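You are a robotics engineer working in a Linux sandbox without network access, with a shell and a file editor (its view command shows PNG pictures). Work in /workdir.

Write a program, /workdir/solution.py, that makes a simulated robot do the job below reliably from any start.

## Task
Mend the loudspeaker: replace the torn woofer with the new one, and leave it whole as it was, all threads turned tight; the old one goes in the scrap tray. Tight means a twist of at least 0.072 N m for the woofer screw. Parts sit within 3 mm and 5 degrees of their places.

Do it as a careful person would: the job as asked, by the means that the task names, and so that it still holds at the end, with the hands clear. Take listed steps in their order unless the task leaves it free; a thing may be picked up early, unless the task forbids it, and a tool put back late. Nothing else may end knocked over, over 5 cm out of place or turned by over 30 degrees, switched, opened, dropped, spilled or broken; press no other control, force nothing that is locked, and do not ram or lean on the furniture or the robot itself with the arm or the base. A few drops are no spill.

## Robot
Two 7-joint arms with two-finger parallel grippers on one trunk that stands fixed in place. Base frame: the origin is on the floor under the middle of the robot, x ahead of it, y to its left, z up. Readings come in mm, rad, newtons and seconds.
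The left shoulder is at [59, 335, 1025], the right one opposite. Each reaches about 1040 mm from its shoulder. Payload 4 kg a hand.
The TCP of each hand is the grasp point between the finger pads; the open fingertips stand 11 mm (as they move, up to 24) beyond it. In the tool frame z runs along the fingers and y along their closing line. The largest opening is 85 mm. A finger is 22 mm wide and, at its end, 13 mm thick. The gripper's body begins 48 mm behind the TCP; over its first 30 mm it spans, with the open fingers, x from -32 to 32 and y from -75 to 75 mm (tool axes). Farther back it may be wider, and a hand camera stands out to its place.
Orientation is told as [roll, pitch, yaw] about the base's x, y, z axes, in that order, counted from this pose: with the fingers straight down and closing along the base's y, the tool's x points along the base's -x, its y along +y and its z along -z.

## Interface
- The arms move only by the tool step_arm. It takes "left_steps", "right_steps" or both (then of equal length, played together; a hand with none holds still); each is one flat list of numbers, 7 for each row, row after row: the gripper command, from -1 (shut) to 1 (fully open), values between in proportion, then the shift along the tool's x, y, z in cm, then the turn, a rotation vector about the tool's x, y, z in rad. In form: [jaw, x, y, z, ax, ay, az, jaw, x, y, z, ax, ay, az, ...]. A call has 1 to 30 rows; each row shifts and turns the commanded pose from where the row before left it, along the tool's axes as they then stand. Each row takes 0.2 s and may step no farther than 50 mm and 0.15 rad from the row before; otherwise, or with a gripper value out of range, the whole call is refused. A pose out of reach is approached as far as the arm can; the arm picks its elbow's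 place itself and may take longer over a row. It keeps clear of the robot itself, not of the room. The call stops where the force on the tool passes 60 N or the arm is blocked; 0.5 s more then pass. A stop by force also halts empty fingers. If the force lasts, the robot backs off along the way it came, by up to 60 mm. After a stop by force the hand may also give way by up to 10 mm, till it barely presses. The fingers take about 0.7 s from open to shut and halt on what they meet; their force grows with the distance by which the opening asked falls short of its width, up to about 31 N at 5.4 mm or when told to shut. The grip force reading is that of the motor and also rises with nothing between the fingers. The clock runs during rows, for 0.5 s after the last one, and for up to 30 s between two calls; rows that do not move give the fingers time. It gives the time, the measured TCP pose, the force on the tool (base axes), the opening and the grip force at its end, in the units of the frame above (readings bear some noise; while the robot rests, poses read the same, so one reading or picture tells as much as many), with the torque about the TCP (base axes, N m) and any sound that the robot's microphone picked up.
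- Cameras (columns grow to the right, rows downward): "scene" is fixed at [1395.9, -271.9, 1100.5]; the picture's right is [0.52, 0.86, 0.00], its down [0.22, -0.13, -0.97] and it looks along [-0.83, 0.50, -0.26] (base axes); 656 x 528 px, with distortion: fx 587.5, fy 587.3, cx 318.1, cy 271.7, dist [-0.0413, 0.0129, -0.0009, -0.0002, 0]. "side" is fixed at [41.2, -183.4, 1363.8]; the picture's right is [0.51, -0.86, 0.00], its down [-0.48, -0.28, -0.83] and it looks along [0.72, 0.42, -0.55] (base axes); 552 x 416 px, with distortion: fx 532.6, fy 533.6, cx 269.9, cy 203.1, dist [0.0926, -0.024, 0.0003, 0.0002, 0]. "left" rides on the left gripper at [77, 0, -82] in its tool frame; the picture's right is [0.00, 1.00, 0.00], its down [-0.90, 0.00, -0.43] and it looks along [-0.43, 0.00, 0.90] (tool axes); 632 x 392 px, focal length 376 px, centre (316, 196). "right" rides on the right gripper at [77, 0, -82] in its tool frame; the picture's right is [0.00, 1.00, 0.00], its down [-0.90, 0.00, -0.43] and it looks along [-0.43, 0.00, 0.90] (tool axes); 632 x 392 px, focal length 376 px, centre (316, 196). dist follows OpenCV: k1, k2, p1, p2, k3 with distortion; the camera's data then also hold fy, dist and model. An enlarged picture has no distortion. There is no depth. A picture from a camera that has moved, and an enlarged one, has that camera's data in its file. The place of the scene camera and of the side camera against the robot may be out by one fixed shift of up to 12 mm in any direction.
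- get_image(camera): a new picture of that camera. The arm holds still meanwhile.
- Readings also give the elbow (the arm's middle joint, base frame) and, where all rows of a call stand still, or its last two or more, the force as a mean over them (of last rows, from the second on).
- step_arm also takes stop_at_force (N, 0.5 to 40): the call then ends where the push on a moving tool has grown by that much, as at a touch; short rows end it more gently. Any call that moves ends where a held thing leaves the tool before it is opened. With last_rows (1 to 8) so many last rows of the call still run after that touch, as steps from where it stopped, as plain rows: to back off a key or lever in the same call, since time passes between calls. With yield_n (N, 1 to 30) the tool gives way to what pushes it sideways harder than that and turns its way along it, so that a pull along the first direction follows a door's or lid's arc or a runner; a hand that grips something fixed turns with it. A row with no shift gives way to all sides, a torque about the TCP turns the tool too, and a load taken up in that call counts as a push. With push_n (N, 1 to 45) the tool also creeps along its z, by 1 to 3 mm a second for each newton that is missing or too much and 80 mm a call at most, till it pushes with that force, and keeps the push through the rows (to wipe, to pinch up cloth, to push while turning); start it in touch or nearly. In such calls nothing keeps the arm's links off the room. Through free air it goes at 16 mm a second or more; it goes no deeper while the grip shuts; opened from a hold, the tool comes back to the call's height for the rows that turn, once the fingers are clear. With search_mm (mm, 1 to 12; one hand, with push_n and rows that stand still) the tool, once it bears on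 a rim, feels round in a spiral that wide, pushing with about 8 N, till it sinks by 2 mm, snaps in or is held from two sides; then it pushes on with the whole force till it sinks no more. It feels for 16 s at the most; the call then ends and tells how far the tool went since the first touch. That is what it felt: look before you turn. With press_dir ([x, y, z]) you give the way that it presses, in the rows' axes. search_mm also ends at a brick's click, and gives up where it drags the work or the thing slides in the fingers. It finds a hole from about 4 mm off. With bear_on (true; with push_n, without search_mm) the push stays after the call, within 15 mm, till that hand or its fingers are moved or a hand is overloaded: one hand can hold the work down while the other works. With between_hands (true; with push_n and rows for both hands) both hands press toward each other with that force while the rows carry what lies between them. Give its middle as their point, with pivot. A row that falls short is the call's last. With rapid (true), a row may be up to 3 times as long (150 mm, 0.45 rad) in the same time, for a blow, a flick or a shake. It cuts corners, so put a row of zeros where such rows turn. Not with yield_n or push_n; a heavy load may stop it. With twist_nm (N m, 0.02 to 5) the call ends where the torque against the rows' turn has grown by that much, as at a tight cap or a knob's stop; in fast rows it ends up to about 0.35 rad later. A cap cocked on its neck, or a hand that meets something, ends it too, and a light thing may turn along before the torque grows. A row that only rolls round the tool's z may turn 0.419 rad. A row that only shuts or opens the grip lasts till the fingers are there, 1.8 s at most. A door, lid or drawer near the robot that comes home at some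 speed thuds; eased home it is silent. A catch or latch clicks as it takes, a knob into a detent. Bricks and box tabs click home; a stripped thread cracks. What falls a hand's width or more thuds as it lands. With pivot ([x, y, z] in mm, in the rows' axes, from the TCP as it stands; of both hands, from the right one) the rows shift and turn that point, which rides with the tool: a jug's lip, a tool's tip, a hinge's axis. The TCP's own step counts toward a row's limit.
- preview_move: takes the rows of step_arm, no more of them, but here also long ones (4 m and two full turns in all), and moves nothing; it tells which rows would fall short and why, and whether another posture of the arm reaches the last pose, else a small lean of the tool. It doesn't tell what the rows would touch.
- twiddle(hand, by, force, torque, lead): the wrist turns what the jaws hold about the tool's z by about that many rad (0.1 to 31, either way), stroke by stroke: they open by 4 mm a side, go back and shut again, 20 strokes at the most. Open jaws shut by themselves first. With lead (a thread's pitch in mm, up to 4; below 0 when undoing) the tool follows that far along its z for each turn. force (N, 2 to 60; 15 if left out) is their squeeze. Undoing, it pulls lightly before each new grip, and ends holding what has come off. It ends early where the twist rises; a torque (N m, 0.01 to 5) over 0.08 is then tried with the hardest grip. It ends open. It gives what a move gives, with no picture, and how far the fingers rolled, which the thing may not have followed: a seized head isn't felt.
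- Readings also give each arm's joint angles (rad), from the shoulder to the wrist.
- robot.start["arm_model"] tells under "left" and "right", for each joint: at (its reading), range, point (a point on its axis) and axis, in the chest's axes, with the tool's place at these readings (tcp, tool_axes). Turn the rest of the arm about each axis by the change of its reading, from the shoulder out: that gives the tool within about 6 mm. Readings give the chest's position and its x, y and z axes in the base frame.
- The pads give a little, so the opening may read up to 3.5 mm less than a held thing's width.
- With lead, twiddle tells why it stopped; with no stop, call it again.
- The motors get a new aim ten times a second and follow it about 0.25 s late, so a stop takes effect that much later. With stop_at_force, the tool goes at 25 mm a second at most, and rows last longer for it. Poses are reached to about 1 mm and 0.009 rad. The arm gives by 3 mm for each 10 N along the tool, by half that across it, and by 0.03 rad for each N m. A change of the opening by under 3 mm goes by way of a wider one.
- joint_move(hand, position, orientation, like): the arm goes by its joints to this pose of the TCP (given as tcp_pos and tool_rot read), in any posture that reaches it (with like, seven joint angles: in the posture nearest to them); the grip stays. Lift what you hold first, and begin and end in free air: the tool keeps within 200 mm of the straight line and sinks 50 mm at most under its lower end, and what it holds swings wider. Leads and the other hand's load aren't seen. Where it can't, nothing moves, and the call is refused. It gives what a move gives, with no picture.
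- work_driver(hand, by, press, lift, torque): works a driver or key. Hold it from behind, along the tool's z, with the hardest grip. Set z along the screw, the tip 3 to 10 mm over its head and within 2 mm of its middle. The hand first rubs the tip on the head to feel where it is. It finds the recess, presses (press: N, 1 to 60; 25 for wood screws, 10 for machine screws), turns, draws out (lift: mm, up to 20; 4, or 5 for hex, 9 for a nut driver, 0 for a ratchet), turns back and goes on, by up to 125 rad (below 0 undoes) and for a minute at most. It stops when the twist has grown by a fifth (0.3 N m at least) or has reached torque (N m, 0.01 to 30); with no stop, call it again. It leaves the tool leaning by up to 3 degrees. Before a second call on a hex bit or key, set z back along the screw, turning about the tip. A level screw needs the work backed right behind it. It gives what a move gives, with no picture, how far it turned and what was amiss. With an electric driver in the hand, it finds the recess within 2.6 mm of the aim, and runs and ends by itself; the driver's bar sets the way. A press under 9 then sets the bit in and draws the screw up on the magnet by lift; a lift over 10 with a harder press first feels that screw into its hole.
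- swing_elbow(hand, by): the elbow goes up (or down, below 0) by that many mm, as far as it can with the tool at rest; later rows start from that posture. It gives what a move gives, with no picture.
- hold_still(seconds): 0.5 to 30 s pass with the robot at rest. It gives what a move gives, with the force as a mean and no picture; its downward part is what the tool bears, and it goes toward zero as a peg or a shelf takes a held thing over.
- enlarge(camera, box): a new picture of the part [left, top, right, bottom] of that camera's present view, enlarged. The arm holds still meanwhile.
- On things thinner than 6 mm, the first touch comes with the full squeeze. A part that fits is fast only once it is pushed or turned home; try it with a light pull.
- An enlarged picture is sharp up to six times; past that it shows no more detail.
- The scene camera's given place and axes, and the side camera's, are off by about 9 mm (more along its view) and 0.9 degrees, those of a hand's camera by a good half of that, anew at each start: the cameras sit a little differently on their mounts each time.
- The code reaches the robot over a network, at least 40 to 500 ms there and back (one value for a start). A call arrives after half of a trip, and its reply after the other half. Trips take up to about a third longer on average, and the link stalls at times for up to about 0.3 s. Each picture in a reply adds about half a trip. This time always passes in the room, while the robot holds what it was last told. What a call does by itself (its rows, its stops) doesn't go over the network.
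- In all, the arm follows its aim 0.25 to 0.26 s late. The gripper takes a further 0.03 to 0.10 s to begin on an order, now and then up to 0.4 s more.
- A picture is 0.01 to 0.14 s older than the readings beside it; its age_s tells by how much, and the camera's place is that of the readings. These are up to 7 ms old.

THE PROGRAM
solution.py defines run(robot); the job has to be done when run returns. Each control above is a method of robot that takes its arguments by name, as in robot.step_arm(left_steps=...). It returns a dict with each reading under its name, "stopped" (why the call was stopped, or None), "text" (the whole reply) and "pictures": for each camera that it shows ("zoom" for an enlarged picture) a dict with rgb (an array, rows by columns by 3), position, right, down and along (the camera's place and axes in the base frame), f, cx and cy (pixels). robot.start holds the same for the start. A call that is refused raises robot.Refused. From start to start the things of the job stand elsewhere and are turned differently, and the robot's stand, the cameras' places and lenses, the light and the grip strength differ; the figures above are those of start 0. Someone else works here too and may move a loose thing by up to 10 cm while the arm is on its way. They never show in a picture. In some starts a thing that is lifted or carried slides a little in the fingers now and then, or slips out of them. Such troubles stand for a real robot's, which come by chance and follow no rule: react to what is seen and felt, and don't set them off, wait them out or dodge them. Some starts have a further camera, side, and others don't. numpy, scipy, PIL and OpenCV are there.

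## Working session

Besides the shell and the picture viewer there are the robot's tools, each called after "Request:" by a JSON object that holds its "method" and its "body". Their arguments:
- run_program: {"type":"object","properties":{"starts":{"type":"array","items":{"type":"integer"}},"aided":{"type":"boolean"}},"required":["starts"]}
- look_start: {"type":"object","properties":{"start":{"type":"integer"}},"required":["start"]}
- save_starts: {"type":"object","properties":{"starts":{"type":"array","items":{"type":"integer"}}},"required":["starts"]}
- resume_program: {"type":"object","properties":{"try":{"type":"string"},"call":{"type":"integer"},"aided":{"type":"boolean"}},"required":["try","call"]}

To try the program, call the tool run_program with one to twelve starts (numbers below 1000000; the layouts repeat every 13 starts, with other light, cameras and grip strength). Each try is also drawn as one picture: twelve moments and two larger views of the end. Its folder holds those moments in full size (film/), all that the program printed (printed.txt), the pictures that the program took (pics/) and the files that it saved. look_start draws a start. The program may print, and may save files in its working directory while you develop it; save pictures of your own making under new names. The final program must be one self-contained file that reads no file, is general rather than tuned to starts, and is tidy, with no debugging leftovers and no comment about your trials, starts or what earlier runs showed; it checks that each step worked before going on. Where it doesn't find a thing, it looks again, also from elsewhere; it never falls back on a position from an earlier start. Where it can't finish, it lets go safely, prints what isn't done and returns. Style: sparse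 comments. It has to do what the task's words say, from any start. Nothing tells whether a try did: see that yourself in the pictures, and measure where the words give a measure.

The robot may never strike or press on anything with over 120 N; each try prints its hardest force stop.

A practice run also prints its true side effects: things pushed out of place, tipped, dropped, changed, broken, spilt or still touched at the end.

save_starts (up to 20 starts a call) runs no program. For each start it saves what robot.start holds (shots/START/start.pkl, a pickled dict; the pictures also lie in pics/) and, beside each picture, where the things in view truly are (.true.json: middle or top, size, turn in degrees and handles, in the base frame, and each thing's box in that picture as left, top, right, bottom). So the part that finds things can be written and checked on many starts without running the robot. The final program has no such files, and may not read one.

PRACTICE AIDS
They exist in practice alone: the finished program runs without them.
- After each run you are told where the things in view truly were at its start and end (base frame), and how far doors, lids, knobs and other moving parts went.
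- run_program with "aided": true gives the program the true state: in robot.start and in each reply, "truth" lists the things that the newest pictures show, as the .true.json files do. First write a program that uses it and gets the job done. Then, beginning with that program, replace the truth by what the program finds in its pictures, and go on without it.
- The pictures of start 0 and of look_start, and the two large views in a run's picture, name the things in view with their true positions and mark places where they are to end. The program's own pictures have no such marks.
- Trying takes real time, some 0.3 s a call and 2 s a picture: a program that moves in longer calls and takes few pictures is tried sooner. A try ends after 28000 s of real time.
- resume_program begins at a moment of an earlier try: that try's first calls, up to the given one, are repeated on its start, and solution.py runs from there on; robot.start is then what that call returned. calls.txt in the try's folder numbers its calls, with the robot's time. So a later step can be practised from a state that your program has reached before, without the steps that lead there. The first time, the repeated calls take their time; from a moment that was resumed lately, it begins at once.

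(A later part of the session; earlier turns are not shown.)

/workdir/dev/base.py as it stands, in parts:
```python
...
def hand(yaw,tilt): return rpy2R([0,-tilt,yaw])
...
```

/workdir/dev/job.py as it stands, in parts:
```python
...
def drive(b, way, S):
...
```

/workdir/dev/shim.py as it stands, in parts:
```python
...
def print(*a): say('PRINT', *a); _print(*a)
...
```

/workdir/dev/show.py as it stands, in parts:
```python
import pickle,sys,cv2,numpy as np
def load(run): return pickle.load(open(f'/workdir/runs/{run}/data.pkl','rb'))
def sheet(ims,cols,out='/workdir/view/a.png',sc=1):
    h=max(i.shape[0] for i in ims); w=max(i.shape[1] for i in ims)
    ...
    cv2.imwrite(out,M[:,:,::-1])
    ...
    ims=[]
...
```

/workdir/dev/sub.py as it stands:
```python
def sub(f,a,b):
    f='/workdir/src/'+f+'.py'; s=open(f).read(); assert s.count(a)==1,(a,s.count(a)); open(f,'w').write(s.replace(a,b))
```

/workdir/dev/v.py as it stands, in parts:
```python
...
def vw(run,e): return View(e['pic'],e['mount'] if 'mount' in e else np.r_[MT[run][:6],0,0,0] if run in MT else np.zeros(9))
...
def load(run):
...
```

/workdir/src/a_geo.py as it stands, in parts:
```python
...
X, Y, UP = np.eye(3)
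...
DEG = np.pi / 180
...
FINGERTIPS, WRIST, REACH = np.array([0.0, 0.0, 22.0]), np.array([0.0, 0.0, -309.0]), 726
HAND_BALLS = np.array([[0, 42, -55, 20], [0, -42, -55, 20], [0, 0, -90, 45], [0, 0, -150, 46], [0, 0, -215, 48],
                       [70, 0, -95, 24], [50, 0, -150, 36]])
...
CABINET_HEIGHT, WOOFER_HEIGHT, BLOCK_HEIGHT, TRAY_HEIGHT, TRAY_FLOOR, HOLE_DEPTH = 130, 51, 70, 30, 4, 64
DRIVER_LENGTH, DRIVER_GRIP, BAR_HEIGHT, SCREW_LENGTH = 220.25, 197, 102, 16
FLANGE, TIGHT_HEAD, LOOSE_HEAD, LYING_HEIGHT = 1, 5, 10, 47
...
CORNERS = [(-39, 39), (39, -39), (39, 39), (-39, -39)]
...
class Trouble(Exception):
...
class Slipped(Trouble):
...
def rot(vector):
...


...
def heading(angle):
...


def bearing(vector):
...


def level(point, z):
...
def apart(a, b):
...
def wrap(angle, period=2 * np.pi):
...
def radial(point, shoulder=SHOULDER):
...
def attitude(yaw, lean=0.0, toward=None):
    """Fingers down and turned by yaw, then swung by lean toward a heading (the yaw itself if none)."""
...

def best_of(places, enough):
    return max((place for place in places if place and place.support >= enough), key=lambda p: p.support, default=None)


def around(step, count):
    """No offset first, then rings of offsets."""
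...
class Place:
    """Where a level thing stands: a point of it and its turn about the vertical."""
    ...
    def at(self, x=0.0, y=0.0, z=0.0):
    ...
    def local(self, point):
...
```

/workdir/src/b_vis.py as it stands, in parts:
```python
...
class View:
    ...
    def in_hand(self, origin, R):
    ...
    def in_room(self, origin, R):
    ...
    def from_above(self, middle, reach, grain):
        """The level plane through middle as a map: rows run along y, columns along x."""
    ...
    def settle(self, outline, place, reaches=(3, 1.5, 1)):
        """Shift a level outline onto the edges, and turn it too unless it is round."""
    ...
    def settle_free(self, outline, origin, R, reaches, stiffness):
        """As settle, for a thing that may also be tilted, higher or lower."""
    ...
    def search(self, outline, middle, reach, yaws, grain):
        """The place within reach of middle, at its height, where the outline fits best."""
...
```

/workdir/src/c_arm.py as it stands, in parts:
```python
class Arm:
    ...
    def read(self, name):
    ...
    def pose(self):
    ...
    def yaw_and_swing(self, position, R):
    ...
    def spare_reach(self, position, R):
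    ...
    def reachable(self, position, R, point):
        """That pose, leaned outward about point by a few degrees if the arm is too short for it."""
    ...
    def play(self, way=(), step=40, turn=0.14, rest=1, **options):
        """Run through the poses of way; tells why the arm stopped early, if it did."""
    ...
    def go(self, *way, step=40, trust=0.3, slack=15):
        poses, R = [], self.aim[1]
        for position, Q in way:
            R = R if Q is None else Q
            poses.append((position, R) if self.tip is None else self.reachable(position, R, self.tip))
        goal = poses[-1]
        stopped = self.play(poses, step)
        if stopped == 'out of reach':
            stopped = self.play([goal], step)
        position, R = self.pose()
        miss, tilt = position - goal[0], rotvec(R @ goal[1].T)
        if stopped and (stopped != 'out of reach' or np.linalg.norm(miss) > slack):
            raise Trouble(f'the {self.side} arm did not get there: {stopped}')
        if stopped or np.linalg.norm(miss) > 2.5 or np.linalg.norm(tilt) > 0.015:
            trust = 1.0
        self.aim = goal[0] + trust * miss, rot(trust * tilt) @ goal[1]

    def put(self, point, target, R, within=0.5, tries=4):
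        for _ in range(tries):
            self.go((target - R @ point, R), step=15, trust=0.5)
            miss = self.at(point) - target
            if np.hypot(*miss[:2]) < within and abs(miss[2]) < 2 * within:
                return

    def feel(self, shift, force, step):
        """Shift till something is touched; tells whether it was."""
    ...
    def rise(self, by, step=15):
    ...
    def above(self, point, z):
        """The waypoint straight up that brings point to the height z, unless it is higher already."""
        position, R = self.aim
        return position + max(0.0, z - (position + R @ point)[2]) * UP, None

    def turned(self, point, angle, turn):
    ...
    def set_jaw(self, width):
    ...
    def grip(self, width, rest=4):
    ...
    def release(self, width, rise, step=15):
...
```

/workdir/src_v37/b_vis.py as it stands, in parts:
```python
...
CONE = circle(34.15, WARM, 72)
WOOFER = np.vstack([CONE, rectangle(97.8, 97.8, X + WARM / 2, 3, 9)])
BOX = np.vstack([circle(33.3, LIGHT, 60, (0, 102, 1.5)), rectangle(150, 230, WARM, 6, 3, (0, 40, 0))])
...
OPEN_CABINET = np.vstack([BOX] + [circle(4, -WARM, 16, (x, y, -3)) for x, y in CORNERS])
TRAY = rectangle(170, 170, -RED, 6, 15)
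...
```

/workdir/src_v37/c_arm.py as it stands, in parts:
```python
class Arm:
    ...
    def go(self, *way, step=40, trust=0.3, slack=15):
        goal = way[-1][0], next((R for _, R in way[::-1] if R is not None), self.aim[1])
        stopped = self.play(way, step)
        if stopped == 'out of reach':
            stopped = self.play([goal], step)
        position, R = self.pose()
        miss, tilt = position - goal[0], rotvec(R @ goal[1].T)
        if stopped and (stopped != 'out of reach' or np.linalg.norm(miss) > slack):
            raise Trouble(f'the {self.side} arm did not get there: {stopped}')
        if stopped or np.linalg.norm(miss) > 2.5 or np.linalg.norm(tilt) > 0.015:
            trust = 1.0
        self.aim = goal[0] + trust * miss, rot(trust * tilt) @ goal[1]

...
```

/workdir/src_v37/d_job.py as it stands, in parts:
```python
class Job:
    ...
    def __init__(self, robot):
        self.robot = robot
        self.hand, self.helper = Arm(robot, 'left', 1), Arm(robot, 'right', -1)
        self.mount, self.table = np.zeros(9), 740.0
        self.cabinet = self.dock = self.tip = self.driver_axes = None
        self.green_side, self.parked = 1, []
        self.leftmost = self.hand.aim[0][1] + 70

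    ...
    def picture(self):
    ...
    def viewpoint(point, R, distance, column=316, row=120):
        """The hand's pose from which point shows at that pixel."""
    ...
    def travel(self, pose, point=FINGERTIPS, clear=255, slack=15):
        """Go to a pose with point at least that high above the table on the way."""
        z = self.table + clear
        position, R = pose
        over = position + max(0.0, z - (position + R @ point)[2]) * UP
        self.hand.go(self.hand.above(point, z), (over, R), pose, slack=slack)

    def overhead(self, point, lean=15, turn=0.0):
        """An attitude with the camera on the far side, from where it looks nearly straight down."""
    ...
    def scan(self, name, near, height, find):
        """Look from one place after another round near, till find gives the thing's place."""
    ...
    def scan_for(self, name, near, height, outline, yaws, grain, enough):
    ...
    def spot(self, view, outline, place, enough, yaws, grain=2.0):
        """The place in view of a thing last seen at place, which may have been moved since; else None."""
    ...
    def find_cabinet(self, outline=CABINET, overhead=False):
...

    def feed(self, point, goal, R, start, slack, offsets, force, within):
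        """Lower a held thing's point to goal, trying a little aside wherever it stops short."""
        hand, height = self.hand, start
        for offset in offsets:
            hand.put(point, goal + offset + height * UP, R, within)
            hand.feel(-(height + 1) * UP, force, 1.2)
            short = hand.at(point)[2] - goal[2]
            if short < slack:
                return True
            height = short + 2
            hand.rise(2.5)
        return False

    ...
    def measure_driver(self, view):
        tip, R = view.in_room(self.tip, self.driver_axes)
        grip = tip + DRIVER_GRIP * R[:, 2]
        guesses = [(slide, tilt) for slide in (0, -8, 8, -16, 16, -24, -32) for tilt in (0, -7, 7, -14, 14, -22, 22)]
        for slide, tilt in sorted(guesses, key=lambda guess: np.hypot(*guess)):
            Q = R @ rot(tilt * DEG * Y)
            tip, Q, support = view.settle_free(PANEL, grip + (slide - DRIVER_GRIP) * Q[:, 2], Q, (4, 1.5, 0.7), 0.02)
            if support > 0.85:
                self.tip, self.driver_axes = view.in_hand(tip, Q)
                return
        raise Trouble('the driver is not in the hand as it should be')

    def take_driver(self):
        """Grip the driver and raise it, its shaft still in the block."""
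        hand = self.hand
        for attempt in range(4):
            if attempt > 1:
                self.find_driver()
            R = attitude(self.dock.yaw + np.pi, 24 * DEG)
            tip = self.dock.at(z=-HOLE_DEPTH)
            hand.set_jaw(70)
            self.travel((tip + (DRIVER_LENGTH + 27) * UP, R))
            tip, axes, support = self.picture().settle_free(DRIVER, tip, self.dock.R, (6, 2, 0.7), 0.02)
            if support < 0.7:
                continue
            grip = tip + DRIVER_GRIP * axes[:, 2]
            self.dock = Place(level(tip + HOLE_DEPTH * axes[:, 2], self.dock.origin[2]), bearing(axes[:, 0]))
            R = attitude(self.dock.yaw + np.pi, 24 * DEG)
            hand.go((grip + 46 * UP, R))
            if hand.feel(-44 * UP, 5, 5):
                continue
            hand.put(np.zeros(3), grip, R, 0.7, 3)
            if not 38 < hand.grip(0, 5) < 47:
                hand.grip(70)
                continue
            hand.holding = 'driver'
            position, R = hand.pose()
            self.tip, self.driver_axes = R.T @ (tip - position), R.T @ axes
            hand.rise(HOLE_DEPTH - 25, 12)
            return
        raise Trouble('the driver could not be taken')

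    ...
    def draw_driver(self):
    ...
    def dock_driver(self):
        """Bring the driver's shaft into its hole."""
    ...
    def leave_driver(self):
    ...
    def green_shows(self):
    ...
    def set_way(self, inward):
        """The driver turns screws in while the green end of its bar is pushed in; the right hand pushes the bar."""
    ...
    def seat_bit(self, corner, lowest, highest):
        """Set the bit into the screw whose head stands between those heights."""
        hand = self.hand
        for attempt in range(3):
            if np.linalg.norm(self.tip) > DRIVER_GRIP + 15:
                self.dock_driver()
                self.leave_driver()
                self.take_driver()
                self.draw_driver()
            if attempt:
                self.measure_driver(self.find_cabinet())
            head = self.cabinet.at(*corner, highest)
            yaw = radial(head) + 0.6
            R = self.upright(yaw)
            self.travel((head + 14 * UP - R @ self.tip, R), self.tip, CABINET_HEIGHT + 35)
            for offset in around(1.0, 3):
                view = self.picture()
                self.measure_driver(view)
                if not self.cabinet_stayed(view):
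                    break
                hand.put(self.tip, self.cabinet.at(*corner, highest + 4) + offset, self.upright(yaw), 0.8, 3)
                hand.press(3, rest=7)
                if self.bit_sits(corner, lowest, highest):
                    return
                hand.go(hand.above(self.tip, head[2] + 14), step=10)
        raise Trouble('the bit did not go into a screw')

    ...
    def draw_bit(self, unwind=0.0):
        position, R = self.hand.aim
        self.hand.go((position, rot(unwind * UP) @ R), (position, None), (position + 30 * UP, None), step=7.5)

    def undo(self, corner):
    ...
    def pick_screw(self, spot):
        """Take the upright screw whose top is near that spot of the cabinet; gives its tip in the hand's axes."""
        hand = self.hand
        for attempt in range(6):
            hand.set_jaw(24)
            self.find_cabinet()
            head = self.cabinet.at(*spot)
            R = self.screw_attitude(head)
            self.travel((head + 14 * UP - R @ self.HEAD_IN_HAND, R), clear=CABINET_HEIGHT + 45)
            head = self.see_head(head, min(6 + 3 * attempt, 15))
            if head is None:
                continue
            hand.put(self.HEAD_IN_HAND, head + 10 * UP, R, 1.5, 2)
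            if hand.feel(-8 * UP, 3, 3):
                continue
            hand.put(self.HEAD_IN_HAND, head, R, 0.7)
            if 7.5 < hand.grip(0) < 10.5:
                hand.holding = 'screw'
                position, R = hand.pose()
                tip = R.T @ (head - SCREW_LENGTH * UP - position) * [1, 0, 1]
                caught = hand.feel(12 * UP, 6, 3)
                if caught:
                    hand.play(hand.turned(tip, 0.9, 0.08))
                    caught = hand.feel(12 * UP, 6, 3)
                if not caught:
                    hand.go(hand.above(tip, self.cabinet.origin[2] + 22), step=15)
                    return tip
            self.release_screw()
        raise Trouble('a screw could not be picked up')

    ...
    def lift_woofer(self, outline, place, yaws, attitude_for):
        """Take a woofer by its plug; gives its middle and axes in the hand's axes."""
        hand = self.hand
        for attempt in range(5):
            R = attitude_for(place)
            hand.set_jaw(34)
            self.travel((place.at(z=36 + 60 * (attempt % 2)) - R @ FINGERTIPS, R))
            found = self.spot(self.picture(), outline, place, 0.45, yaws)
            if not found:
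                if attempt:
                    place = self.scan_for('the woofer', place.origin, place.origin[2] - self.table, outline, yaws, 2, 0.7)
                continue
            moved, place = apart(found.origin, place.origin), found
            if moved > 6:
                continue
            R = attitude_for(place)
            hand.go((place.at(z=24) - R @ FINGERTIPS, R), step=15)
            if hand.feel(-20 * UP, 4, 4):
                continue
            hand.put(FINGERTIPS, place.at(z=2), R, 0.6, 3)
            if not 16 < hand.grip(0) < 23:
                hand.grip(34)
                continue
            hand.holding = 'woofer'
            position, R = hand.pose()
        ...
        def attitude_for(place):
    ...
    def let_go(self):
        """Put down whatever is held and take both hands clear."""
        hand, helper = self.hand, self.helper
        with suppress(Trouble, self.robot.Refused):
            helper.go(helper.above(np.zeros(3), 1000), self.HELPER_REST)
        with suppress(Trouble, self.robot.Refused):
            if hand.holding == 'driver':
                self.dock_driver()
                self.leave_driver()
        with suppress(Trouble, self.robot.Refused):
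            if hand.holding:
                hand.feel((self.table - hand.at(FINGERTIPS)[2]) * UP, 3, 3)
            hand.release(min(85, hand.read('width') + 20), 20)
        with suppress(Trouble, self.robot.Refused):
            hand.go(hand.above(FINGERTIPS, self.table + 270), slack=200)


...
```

```bash
cd /workdir && python - <<'E'
exec(open('/workdir/dev/sub.py').read())
sub('c_arm','''        poses, R = [], self.aim[1]
        for position, Q in way:
            R = R if Q is None else Q
            poses.append((position, R) if self.tip is None else self.reachable(position, R, self.tip))
        goal = poses[-1]
        stopped = self.play(poses, step)
''','''        goal = way[-1][0], next((R for _, R in way[::-1] if R is not None), self.aim[1])
        stopped = self.play(way, step)
''')
sub('c_arm','''            self.go((target - R @ point, R), step=15, trust=0.5)''','''            self.go(self.reachable(target - R @ point, R, point), step=15, trust=0.5)''')
sub('c_arm','''        return position + max(0.0, z - (position + R @ point)[2]) * UP, None
''','''        return self.reachable(position + max(0.0, z - (position + R @ point)[2]) * UP, R, point)
''')
sub('d_job','''        z = self.table + clear
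        position, R = pose
        over = position + max(0.0, z - (position + R @ point)[2]) * UP
        self.hand.go(self.hand.above(point, z), (over, R), pose, slack=slack)
''','''        hand, z, (position, R) = self.hand, self.table + clear, pose
        over = position + max(0.0, z - (position + R @ point)[2]) * UP
        hand.go(hand.above(point, z), hand.reachable(over, R, point), hand.reachable(position, R, point), slack=slack)
''')
sub('d_job','''        position, R = self.hand.aim
        self.hand.go((position, rot(unwind * UP) @ R), (position, None), (position + 30 * UP, None), step=7.5)
''','''        hand = self.hand
        position, R = hand.aim[0], rot(unwind * UP) @ hand.aim[1]
        hand.go((position, R), (position, R), hand.reachable(position + 30 * UP, R, self.tip), step=7.5)
''')
sub('d_job','''            yaw = radial(head) + 0.6
''','''            yaw = radial(head) + 0.5
''')
# clearance
sub('d_job','''    def feed(self, point''','''    def room(self, position, R):
        """How far the hand in that pose keeps from the things on the table and from the arm's limits."""
        balls = position + HAND_BALLS[:, :3] @ R.T
        boxes = [(self.cabinet, (0, 40, 0), (75, 115)), (self.dock, (42, 0, 0), (95, 35)),
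                 (self.dock, (0, 0, 156), (22, 26)), (self.dock, (84, 0, 126), (15, 15))]
        roll = self.hand.yaw_and_swing(position, R)[0] - radial(position)
        gaps = [self.hand.spare_reach(position, R), 100 * (roll - 0.2)]
        for place, top, half in boxes:
            offsets = (balls - place.origin) @ place.R - top
            outside = np.maximum(0, np.c_[abs(offsets[:, :2]) - half, offsets[:, 2]])
            gaps += list(np.linalg.norm(outside, axis=1) - HAND_BALLS[:, 3])
        return min(gaps)

    def roomiest(self, attitudes, *targets):
        """The first attitude that leaves room with the fingertips at those targets, else the one that leaves most."""
        return max(attitudes, key=lambda R: min(12, *(self.room(target - R @ FINGERTIPS, R) for target in targets)))

    def feed(self, point''')
sub('d_job','''        for attempt in range(5):
            R = attitude_for(place)
            hand.set_jaw(34)
            self.travel((place.at(z=36 + 60 * (attempt % 2)) - R @ FINGERTIPS, R))
            found = self.spot(self.picture(), outline, place, 0.45, yaws)
            if not found:
                if attempt:
                    place = self.scan_for('the woofer', place.origin, place.origin[2] - self.table, outline, yaws, 2, 0.7)
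                continue
            moved, place = apart(found.origin, place.origin), found
            if moved > 6:
                continue
            R = attitude_for(place)
            hand.go''','''        for attempt in range(6):
            turn = self.roomiest([rot(k * np.pi / 2 * UP) @ attitude_for(place) for k in (0, 1, -1)], place.origin)
            R = turn
            hand.set_jaw(34)
            self.travel((place.at(z=36 + 60 * (attempt % 2)) - R @ FINGERTIPS, R))
            view = self.picture()
            found = best_of([self.spot(view, outline, Place(place.at(z=z), place.yaw), 0.45, yaws) for z in (0, 3.5)], 0)
            if not found:
                if attempt:
                    place = self.find_woofer(place.origin, wanted)
                continue
            moved, place = apart(found.origin, place.origin), found
            if moved > 6:
                continue
            hand.go''')
E
sed -n '/# The woofers/,/# The whole job/p' src/d_job.py | head -5
```

```text
    # The woofers

    def lift_woofer(self, outline, place, yaws, attitude_for):
        """Take a woofer by its plug; gives its middle and axes in the hand's axes."""
        hand = self.hand
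```

```bash
cd /workdir && python - <<'E'
s=open('src/d_job.py').read()
a=s.index('    # The woofers'); b=s.index('    # The whole job')
new='''    # The woofers

    def find_woofer(self, near):
        """Find a stray woofer on the table or on the loudspeaker, and tip it upright if it lies on its side."""
        yaws = np.arange(0, 360, 10) * DEG

        def wanted(place):
            if self.scrap is None:
                return self.cabinet.local(place.origin)[0] > -110
            return apart(place.origin, self.scrap) > 110

        def find(view, middle):
            def places(outline, heights, yaws):
                spots = [level(middle + offset, self.table + z) for offset in around(85, 13) for z in heights]
                return filter(wanted, (view.search(outline, spot, 62, yaws, 2.5) for spot in spots))

            heights = WOOFER_HEIGHT, CABINET_HEIGHT + FLANGE, CABINET_HEIGHT + WOOFER_HEIGHT
            return (best_of(places(WOOFER, heights, yaws[:9]), 0.5)
                    or best_of(places(LYING_WOOFER, [LYING_HEIGHT], yaws), 0.45))

        for _ in range(4):
            place = self.scan('the woofer', near, WOOFER_HEIGHT, find)
            if place.origin[2] > self.table + LYING_HEIGHT + 1:
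                return place
            self.tip_upright(place)
            near = place.at(-65)
        raise Trouble('the woofer could not be set upright')

    def tip_upright(self, lying):
        """Push the upper edge of the flange back over the magnet; the plug passes between the fingers."""
        hand, start, end = self.hand, lying.at(8, 0, 27), lying.at(-52, 0, 27)
        R = self.roomiest([attitude(lying.yaw + turn * DEG, lean * DEG, lying.yaw + toward * DEG)
                           for lean in (0, 15) for toward in range(0, 360, 90) for turn in (0, 180)], start, end)
        hand.set_jaw(34)
        self.travel((start + 40 * UP - R @ FINGERTIPS, R))
        if not hand.feel(-40 * UP, 3, 4):
            hand.feel(end - start, 8, 4)
        hand.rise(40)

    def lift_woofer(self, outline, place, attitude_for):
        """Take a woofer by its plug; gives its middle and axes in the hand's axes."""
        hand, yaws = self.hand, np.arange(0, 90, 6) * DEG
        for attempt in range(6):
            R = self.roomiest([rot(turn * DEG * UP) @ attitude_for(place) for turn in (0, 90, -90)], place.origin)
            hand.set_jaw(34)
            self.travel((place.at(z=36 + 60 * (attempt % 2)) - R @ FINGERTIPS, R))
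            view = self.picture()
            found = best_of([self.spot(view, outline, Place(place.at(z=z), place.yaw), 0.45, yaws) for z in (0, 3.5)])
            if not found:
                if attempt:
                    place = self.find_woofer(place.origin)
                continue
            moved, place = apart(found.origin, place.origin), found
            if moved > 6:
                continue
            hand.go((place.at(z=24) - R @ FINGERTIPS, R), step=15)
            if hand.feel(-20 * UP, 4, 4):
                continue
            hand.put(FINGERTIPS, place.at(z=2), R, 0.6, 3)
            if not 16 < hand.grip(0) < 23:
                hand.grip(34)
                continue
            hand.holding = 'woofer'
            position, R = hand.pose()
            held = R.T @ (place.origin - position), R.T @ place.R
            if hand.feel(12 * UP, 14, 3):
                raise Trouble('the woofer does not come free')
            hand.rise(50, 10)
            return held
        raise Trouble('the woofer could not be taken')

    def measure_woofer(self, view, held):
        origin, R, support = view.settle_free(WOOFER, *view.in_room(*held), (5, 1.5, 0.7), 0.05)
        if support < 0.4:
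            raise Slipped('the woofer is not in the hand as it should be')
        return view.in_hand(origin, R)

    def carry(self, point, target, R):
        z = self.table + CABINET_HEIGHT + SCREW_LENGTH + WOOFER_HEIGHT + 18
        self.hand.go(self.hand.above(point, z), (level(target, z) - R @ point, R), step=25)

    def set_down(self):
        """Lower whatever is held till it touches, and let go of it."""
        hand = self.hand
        if hand.holding:
            hand.feel((self.table - hand.at(FINGERTIPS)[2]) * UP, 3, 3)
        hand.release(min(85, hand.read('width') + 15), 20)

    def lay_in_tray(self, held, tray):
        hand = self.hand
        for _ in range(3):
            goal = level(tray.origin - 18 * heading(radial(tray.origin)), self.table + TRAY_FLOOR + WOOFER_HEIGHT)
            R = self.overhead(goal, 28)
            self.carry(held[0], goal, R)
            hand.go((goal + 70 * UP - R @ held[0], R), step=25)
            found = self.spot(self.picture(), TRAY, tray, 0.25, np.arange(0, 90, 6) * DEG, 3)
            if found and apart(found.origin, tray.origin) < 15:
                hand.feel(-62 * UP, 4, 5)
                hand.feel(-14 * UP, 3, 2)
                hand.release(34, 45)
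                return
            tray = found or tray
        raise Trouble('the scrap tray cannot be made out')

    def scrap_old_woofer(self):
        hand, yaws = self.hand, np.arange(0, 90, 6) * DEG
        tray = self.scan_for('the scrap tray', self.cabinet.origin + [190, -20, 0], TRAY_HEIGHT, TRAY, yaws, 3, 0.45)
        self.find_cabinet(overhead=True)
        old = Place(self.cabinet.at(z=FLANGE), self.cabinet.yaw)
        for _ in range(3):
            with suppress(Slipped):
                self.lay_in_tray(self.lift_woofer(CONE, old, lambda place: self.overhead(place.origin, 28)), tray)
            near = hand.at(FINGERTIPS)
            hand.set_jaw(85)
            self.travel(self.viewpoint(tray.origin, self.overhead(tray.origin, 28), 350), slack=200)
            view = self.picture()
            tray = self.spot(view, TRAY, tray, 0.25, yaws, 3) or tray
            red, _, blue = view.from_above(tray.origin, 62, 2)[0].T
            if np.mean(red < 1.45 * blue) > 0.15:
                self.scrap = tray.origin
                return
            self.find_cabinet(BOX, overhead=True)
            old = self.find_woofer(near)
        raise Trouble('the torn woofer could not be brought to the tray')

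    def seat_woofer(self, held):
        hand, nominal = self.hand, self.overhead(self.cabinet.origin)

        def square(held):
            yaw = bearing(nominal @ held[1][:, 0])
            return rot((yaw + wrap(self.cabinet.yaw - yaw, np.pi / 2)) * UP) @ held[1].T

        for _ in range(4):
            self.carry(held[0], self.cabinet.origin, square(held))
            view = self.picture()
            held = self.measure_woofer(view, held)
            found = self.spot(view, BOX, self.cabinet, 0.25, self.cabinet.yaw + np.arange(-30, 31, 5) * DEG)
            if not found or apart(found.origin, self.cabinet.origin) > 2:
                self.cabinet = found or self.cabinet
                continue
            goal, R = self.cabinet.at(z=FLANGE), square(held)
            hand.put(held[0], goal + (WOOFER_HEIGHT + 5) * UP, R, 1.0, 2)
            if hand.feel((6 - WOOFER_HEIGHT) * UP, 3, 4):
                continue
            if self.feed(held[0], goal, R, 5, 1.2, around(0.8, 5), 3, 0.4):
                hand.release(34, 45)
                return
        raise Trouble('the new woofer did not go into its seat')

    def fit_new_woofer(self):
        yaws = np.arange(0, 90, 6) * DEG
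        self.find_cabinet(OPEN_CABINET, overhead=True)
        new = self.scan_for('the new woofer', self.cabinet.origin - [220, 50, 0], WOOFER_HEIGHT, WOOFER, yaws, 2, 0.7)

        def attitude_for(place):
            return self.overhead(self.cabinet.origin, turn=wrap(place.yaw - self.cabinet.yaw, np.pi / 2))

        for _ in range(3):
            with suppress(Slipped):
                self.seat_woofer(self.lift_woofer(WOOFER, new, attitude_for))
            if self.hand.holding:
                self.set_down()
            near = self.hand.at(FINGERTIPS)
            view = self.find_cabinet(BOX, overhead=True)
            seated = view.settle(WOOFER, Place(self.cabinet.at(z=FLANGE), self.cabinet.yaw))
            if (seated.support > 0.6 and apart(seated.origin, self.cabinet.origin) < 1.8
                    and abs(seated.yaw - self.cabinet.yaw) < 1.5 * DEG):
                return
            new = self.find_woofer(near)
        raise Trouble('the new woofer does not sit in its place')

'''
s=s[:a]+new+s[b:]
s=s.replace('''            if hand.holding:
                hand.feel((self.table - hand.at(FINGERTIPS)[2]) * UP, 3, 3)
            hand.release(min(85, hand.read('width') + 20), 20)
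''','''            self.set_down()
''')
s=s.replace('''self.cabinet = self.dock = self.tip = self.driver_axes = None''','''self.cabinet = self.dock = self.tip = self.driver_axes = self.scrap = None''')
open('src/d_job.py','w').write(s)
s=open('src/a_geo.py').read()
s=s.replace("def best_of(places, enough):","def best_of(places, enough=0.0):")
open('src/a_geo.py','w').write(s)
E
cat > dev/w4.py <<'E'
exec(open('/workdir/dev/v.py').read())
yaws=np.arange(0,90,10)*DEG
print('seated check on nominal runs')
for s in (113,114,115,116,117,118,120,121,122,124):
    L=load('037_start%d'%s); e=[e for e in L if e['tag']=='fit_new_woofer/find_cabinet'][-1]; v=vw('',e)
    c0=Place(*e['cabinet']); c=v.settle(BOX,c0,(4,1.5,1)); w=v.settle(WOOFER,Place(c.at(z=1),c.yaw)); k=v.settle(CONE,Place(c.at(z=1),c.yaw))
    out=[]
    for tag,ol in (('scrap_old_woofer/lift_woofer',CONE),('fit_new_woofer/lift_woofer',WOOFER)):
        e=[e for e in L if e['tag']==tag][-1]; v=vw('',e); z=e['table']+(131 if ol is CONE else 51); m=level(v.tcp,z)
        out+=[round(v.search(ol,m+dz*UP,60,yaws,2).support,2) for dz in (0,3.5,-3.5)]
    print(s,'box %.2f'%c.support,'woofer %.2f'%w.support,'off %.2f'%apart(w.origin,c.origin),'yaw %.2f'%((w.yaw-c.yaw)/DEG),'cone %.2f'%k.support,np.array(out))
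print('standing woofers in survey pictures; tray fraction')
for s in (0,1,2,3,5,6,10,12,17,20,22):
  for e in [e for e in load('038_start%d'%s) if e['tag']==''][:6]:
    v=vw('',e); o=[]
    for t in e['truth']:
        if t['name'] in('new woofer','torn woofer') and t['tilt']<10:
            z=t['centre'][2]+18-740; h=min((51,131,181),key=lambda h:abs(h-z))
            p=v.search(WOOFER,level(t['centre'],e['table']+h)+[20,-20,0],62,yaws,2.5); o.append('%s z%d %.2f d%.0f'%(t['name'][:3],z,p.support,apart(p.origin,t['centre'])))
        if t['name']=='scrap tray' and 'top' in t and apart(t['top'],v.eye)<150:
            r,_,b=v.from_above(level(t['top'],e['table']+30),62,2)[0].T; o.append('tray %.2f'%np.mean(r<1.45*b))
    print(s,e['n'],o)
E
python dev/w4.py
```

```text
seated check on nominal runs
113 box 0.63 woofer 0.52 off 0.78 yaw -0.09 cone 1.00 [0.69 0.38 0.33 0.93 0.44 0.46]
114 box 0.50 woofer 0.56 off 0.19 yaw -1.80 cone 1.00 [0.71 0.42 0.36 0.81 0.38 0.44]
115 box 0.66 woofer 0.57 off 0.26 yaw -2.21 cone 1.00 [0.71 0.46 0.39 0.79 0.38 0.41]
116 box 0.75 woofer 0.57 off 0.35 yaw 2.24 cone 1.00 [0.72 0.38 0.4  0.84 0.27 0.36]
117 box 0.60 woofer 0.49 off 0.95 yaw 0.02 cone 0.96 [0.69 0.38 0.4  0.78 0.28 0.45]
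118 box 0.70 woofer 0.53 off 0.35 yaw -2.11 cone 0.94 [0.74 0.42 0.38 0.79 0.28 0.46]
120 box 0.69 woofer 0.55 off 0.24 yaw 1.89 cone 1.00 [0.76 0.38 0.39 0.79 0.34 0.41]
121 box 0.51 woofer 0.59 off 0.43 yaw -2.05 cone 0.99 [0.74 0.42 0.39 0.8  0.27 0.46]
122 box 0.59 woofer 0.64 off 0.80 yaw -0.49 cone 1.00 [0.72 0.35 0.42 0.81 0.37 0.43]
124 box 0.54 woofer 0.54 off 0.85 yaw -1.29 cone 1.00 [0.72 0.39 0.38 0.78 0.24 0.41]
standing woofers in survey pictures; tray fraction
0 186 ['new z51 0.01 d92', 'tor z134 0.48 d0']
0 188 ['new z51 0.99 d1', 'tor z134 0.49 d1']
0 190 ['new z51 0.53 d1', 'tor z134 0.47 d1', 'tray 0.00']
0 205 ['tor z134 0.59 d2']
0 207 ['tor z134 0.28 d5']
0 209 ['tor z134 0.44 d1']
1 194 ['new z51 0.03 d79', 'tor z55 0.77 d1', 'tray 0.63']
1 197 ['new z51 0.12 d74', 'tor z55 0.63 d1', 'tray 0.62']
1 200 ['new z51 0.12 d73', 'tor z55 0.69 d1', 'tray 0.62']
1 217 ['tor z55 0.19 d21']
1 219 ['tor z55 0.15 d46']
1 221 ['tor z55 0.00 d93']
2 186 ['new z51 0.01 d92', 'tray 0.19']
2 189 ['new z51 0.15 d58', 'tray 0.17']
2 192 ['new z51 0.15 d58', 'tray 0.17']
2 207 []
2 209 []
2 211 []
3 192 ['new z51 0.15 d67', 'tray 0.38']
3 194 ['new z51 0.92 d1']
3 197 ['new z51 0.82 d1']
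3 214 []
3 216 []
3 218 []
5 182 ['new z51 0.00 d101', 'tor z133 0.58 d1']
5 184 ['new z51 0.83 d0', 'tor z133 0.65 d1']
5 186 ['new z51 0.11 d34', 'tor z133 0.57 d0', 'tray 0.00']
5 205 ['tor z133 0.34 d1']
5 207 ['tor z133 0.24 d0']
5 209 ['tor z133 0.33 d4']
6 182 ['new z51 0.06 d84', 'tor z134 0.31 d0']
6 184 ['new z51 0.99 d0', 'tor z134 0.42 d2']
6 187 ['new z51 0.45 d1', 'tor z134 0.45 d1', 'tray 0.00']
6 204 ['tor z134 0.44 d3']
6 206 ['tor z134 0.27 d2']
6 208 ['tor z134 0.29 d1']
10 176 ['new z51 0.00 d93', 'tray 0.25']
10 179 ['new z51 0.00 d93', 'tray 0.24']
10 182 ['new z51 0.00 d93', 'tray 0.23']
10 198 ['new z51 0.93 d1']
10 200 ['new z51 0.97 d1']
10 202 ['new z51 0.68 d0']
12 178 ['new z51 0.00 d32', 'tor z55 0.63 d2', 'tray 0.57']
12 180 ['new z51 0.00 d56', 'tor z55 0.68 d3']
12 183 ['new z51 0.01 d43', 'tor z55 0.77 d3']
12 200 ['new z134 0.42 d1', 'tor z55 0.55 d3']
12 202 ['new z134 0.53 d3', 'tor z55 0.67 d5']
12 204 ['new z134 0.47 d0', 'tor z55 0.07 d26', 'tray 0.11']
17 175 ['new z51 0.00 d63', 'tray 0.25']
17 178 ['new z51 0.03 d87', 'tray 0.25']
17 181 ['new z51 0.04 d87', 'tray 0.25']
17 198 ['new z181 0.63 d2']
17 200 ['new z181 0.47 d2']
17 202 ['new z181 0.47 d3', 'tray 0.00']
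20 185 ['new z51 0.00 d93', 'tor z134 0.55 d1']
20 187 ['new z51 0.86 d1', 'tor z134 0.54 d1']
20 189 ['new z51 0.14 d43', 'tor z134 0.41 d1', 'tray 0.00']
20 205 ['new z51 0.89 d0', 'tor z134 0.59 d2']
20 207 ['new z51 0.90 d1', 'tor z134 0.19 d3']
20 209 ['new z51 0.93 d1', 'tor z134 0.36 d1']
22 177 ['new z51 0.00 d93', 'tor z55 0.64 d0', 'tray 0.64']
22 179 ['new z51 0.04 d69', 'tor z55 0.61 d1']
22 182 ['new z51 0.06 d50', 'tor z55 0.56 d1']
22 199 ['new z51 0.88 d1', 'tor z55 0.49 d3']
22 201 ['new z51 0.91 d2', 'tor z55 0.46 d5']
22 203 ['new z51 0.84 d1', 'tor z55 0.00 d93']
```

```bash
cd /workdir && python - <<'E'
exec(open('/workdir/dev/sub.py').read())
sub('d_job','''            heights = WOOFER_HEIGHT, CABINET_HEIGHT + FLANGE, CABINET_HEIGHT + WOOFER_HEIGHT
            return (best_of(places(WOOFER, heights, yaws[:9]), 0.5)
                    or best_of(places(LYING_WOOFER, [LYING_HEIGHT], yaws), 0.45))
''','''            heights = WOOFER_HEIGHT, CABINET_HEIGHT + FLANGE, CABINET_HEIGHT + WOOFER_HEIGHT
            return (best_of(places(CONE, heights, [0]), 0.5)
                    or best_of(places(LYING_WOOFER, [LYING_HEIGHT], np.arange(0, 360, 10) * DEG), 0.45))
''')
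sub('d_job','''on its side."""
        yaws = np.arange(0, 360, 10) * DEG

''','''on its side."""
''')
sub('d_job','''> 0.15:
                self.scrap''','''> 0.1:
                self.scrap''')
sub('d_job','''                self.seat_woofer(self.lift_woofer(WOOFER, new, attitude_for))
            if self.hand.holding:
                self.set_down()
            near = self.hand.at(FINGERTIPS)
            view = self.find_cabinet(BOX, overhead=True)
            seated = view.settle(WOOFER, Place(self.cabinet.at(z=FLANGE), self.cabinet.yaw))
            if (seated.support > 0.6 and apart(seated.origin, self.cabinet.origin) < 1.8
                    and abs(seated.yaw - self.cabinet.yaw) < 1.5 * DEG):
                return
            new = self.find_woofer(near)
''','''                self.seat_woofer(self.lift_woofer(WOOFER, new, attitude_for))
                cone = self.find_cabinet(overhead=True).settle(CONE, Place(self.cabinet.at(z=FLANGE), 0))
                if cone.support > 0.6 and apart(cone.origin, self.cabinet.origin) < 2:
                    return
            near = self.hand.at(FINGERTIPS)
            self.set_down()
            self.find_cabinet(BOX, overhead=True)
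            new = self.find_woofer(near)
''')
sub('d_job','''        self.find_cabinet()
        self.take_driver()
        was_inward = not self.green_shows()
        self.set_way(inward)
        self.draw_driver()
        for corner in CORNERS:
            drive(corner)
        self.dock_driver()
        self.set_way(was_inward)
        self.leave_driver()
''','''        corners, was_inward = list(CORNERS), None
        for _ in range(3):
            with suppress(Slipped):
                self.find_cabinet()
                self.take_driver()
                was_inward = not self.green_shows() if was_inward is None else was_inward
                if corners:
                    self.set_way(inward)
                    self.draw_driver()
                    while corners:
                        drive(corners[0])
                        corners.pop(0)
                    self.dock_driver()
                self.set_way(was_inward)
                self.leave_driver()
                return
        raise Trouble('the driver keeps slipping out of the hand')
''')
sub('d_job','''                return
        raise Trouble('the driver is not in the hand as it should be')''','''                return
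        self.hand.play()
        raise Trouble('the driver is not in the hand as it should be')''')
E
cat > dev/w5.py <<'E'
exec(open('/workdir/dev/v.py').read())
for s in (0,1,2,3,5,6,10,12,17,20,22):
  o=[]
  for e in [e for e in load('038_start%d'%s) if e['tag']==''][:6]:
    v=vw('',e); mid=v.eye+(v.axes@[0,-56/376,1])*400
    P=[v.search(CONE,level(mid+q,e['table']+z),62,[0],2.5) for q in around(85,13) for z in (51,131,181)]
    ts=[t for t in e['truth'] if t['name'] in('new woofer','torn woofer') and t['tilt']<10]
    def good(p): return [t for t in ts if np.linalg.norm(p.origin-t['centre']-18*UP)<9]
    o.append('%s|F%.2f'%(','.join('%s%d:%.2f'%(t['name'][0],t['centre'][2]-722,max([p.support for p in P if t in good(p)]+[0])) for t in ts if apart(t['centre'],mid)<170),max(p.support for p in P if not good(p))))
  print(s,'  '.join(o))
E
python dev/w5.py
```

```text
0 t134:0.50|F0.38  t134:0.58|F0.50  t134:0.49|F0.33  t134:0.64|F0.33  t134:0.00|F0.56  t134:0.54|F0.38
1 t55:0.51|F0.28  t55:0.49|F0.31  t55:0.50|F0.29  |F0.21  |F0.21  |F0.43
2 |F0.24  |F0.26  |F0.28  |F0.69  |F0.31  |F0.39
3 |F0.26  |F0.53  |F0.51  |F0.33  |F0.61  |F0.38
5 t133:0.72|F0.51  t133:0.81|F0.57  t133:0.65|F0.39  |F0.19  |F0.26  t133:0.61|F0.47
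6 t134:0.50|F0.38  t134:0.60|F0.47  t134:0.54|F0.35  t134:0.62|F0.32  |F0.56  t134:0.53|F0.31
10 |F0.22  |F0.21  |F0.25  n51:0.69|F0.64  n51:0.83|F0.35  n51:0.64|F0.43
12 t55:0.47|F0.26  t55:0.56|F0.36  t55:0.56|F0.32  n134:0.54|F0.47  n134:0.69|F0.64  n134:0.57|F0.42
17 |F0.24  |F0.26  |F0.28  n181:0.62|F0.50  n181:0.40|F0.58  n181:0.61|F0.40
20 t134:0.60|F0.44  t134:0.68|F0.61  t134:0.65|F0.44  n51:1.00|F0.33  n51:1.00|F0.35  n51:1.00,t134:0.00|F0.44
22 t55:0.49|F0.28  t55:0.53|F0.31  t55:0.49|F0.26  n51:0.86|F0.35  n51:0.88|F0.38  n51:0.83|F0.26
```

```bash
cd /workdir; ls; wc -l src/*.py src_v37/*.py; cat src/a_geo.py
```

```text
dev
pics
runs
shots
solution.py
src
src_driver
src_fingers
src_v37
start0
view
    98 src/a_geo.py
   185 src/b_vis.py
   129 src/c_arm.py
   704 src/d_job.py
    92 src_v37/a_geo.py
   168 src_v37/b_vis.py
   117 src_v37/c_arm.py
   621 src_v37/d_job.py
  2114 total
"""Replace the loudspeaker's torn woofer, using the left hand and its camera; the right hand flips the driver's bar."""
from contextlib import suppress

import cv2
import numpy as np
from scipy.optimize import least_squares
from scipy.spatial.transform import Rotation

X, Y, UP = np.eye(3)
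FLIP = np.diag([-1.0, 1.0, -1.0])
SHOULDER = np.array([60.0, 335.0, 1025.0])
DEG = np.pi / 180
CAMERA_AT = np.array([76.9, 0.0, -81.6])
CAMERA_AXES = np.array([[0, 1, 0], [-0.90259, 0, -0.43051], [-0.43051, 0, 0.90259]]).T
FINGERTIPS, WRIST, REACH = np.array([0.0, 0.0, 22.0]), np.array([0.0, 0.0, -309.0]), 726
HAND_BALLS = np.array([[0, 42, -55, 20], [0, -42, -55, 20], [0, 0, -90, 45], [0, 0, -150, 46], [0, 0, -215, 48],
                       [70, 0, -95, 24], [50, 0, -150, 36]])

# Sizes of the parts in mm. The cabinet's own frame lies on its upper face, in the middle of the woofer.
CABINET_HEIGHT, WOOFER_HEIGHT, BLOCK_HEIGHT, TRAY_HEIGHT, TRAY_FLOOR, HOLE_DEPTH = 130, 51, 70, 30, 4, 64
DRIVER_LENGTH, DRIVER_GRIP, BAR_HEIGHT, SCREW_LENGTH = 220.25, 197, 102, 16
FLANGE, TIGHT_HEAD, LOOSE_HEAD, LYING_HEIGHT = 1, 5, 10, 47
PROOF_TWIST = 0.13
CORNERS = [(-39, 39), (39, -39), (39, 39), (-39, -39)]
PARKING = {(-39, 39): (-55, 136), (39, 39): (55, 136), (39, -39): (55, 86), (-39, -39): (-55, 86)}


class Trouble(Exception):
    pass


class Slipped(Trouble):
    pass


def rot(vector):
    return Rotation.from_rotvec(vector).as_matrix()


def rotvec(R):
    return Rotation.from_matrix(R).as_rotvec()


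def heading(angle):
    return np.array([np.cos(angle), np.sin(angle), 0.0])


def bearing(vector):
    return np.arctan2(vector[1], vector[0])


def level(point, z):
    return np.array([point[0], point[1], z], float)


def apart(a, b):
    return np.hypot(a[0] - b[0], a[1] - b[1])


def wrap(angle, period=2 * np.pi):
    return (angle + period / 2) % period - period / 2


def radial(point, shoulder=SHOULDER):
    return bearing(point - shoulder)


def attitude(yaw, lean=0.0, toward=None):
    """Fingers down and turned by yaw, then swung by lean toward a heading (the yaw itself if none)."""
    swing = np.cross(heading(yaw if toward is None else toward), UP)
    return rot(lean * swing) @ rot(yaw * UP) @ FLIP


def best_of(places, enough=0.0):
    return max((place for place in places if place and place.support >= enough), key=lambda p: p.support, default=None)


def around(step, count):
    """No offset first, then rings of offsets."""
    rings = [step * ring * heading(k * np.pi / (2 * ring) + k % 2 * np.pi * (ring == 2))
             for ring in (1, 2) for k in range(4 * ring)]
    return ([np.zeros(3)] + rings)[:count]


class Place:
    """Where a level thing stands: a point of it and its turn about the vertical."""

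    def __init__(self, origin, yaw, support=0.0):
        self.origin, self.yaw, self.support = np.array(origin, float), yaw, support
        self.R = rot(yaw * UP)

    def at(self, x=0.0, y=0.0, z=0.0):
        return self.origin + self.R @ [x, y, z]

    def local(self, point):
        return self.R.T @ (point - self.origin)
```

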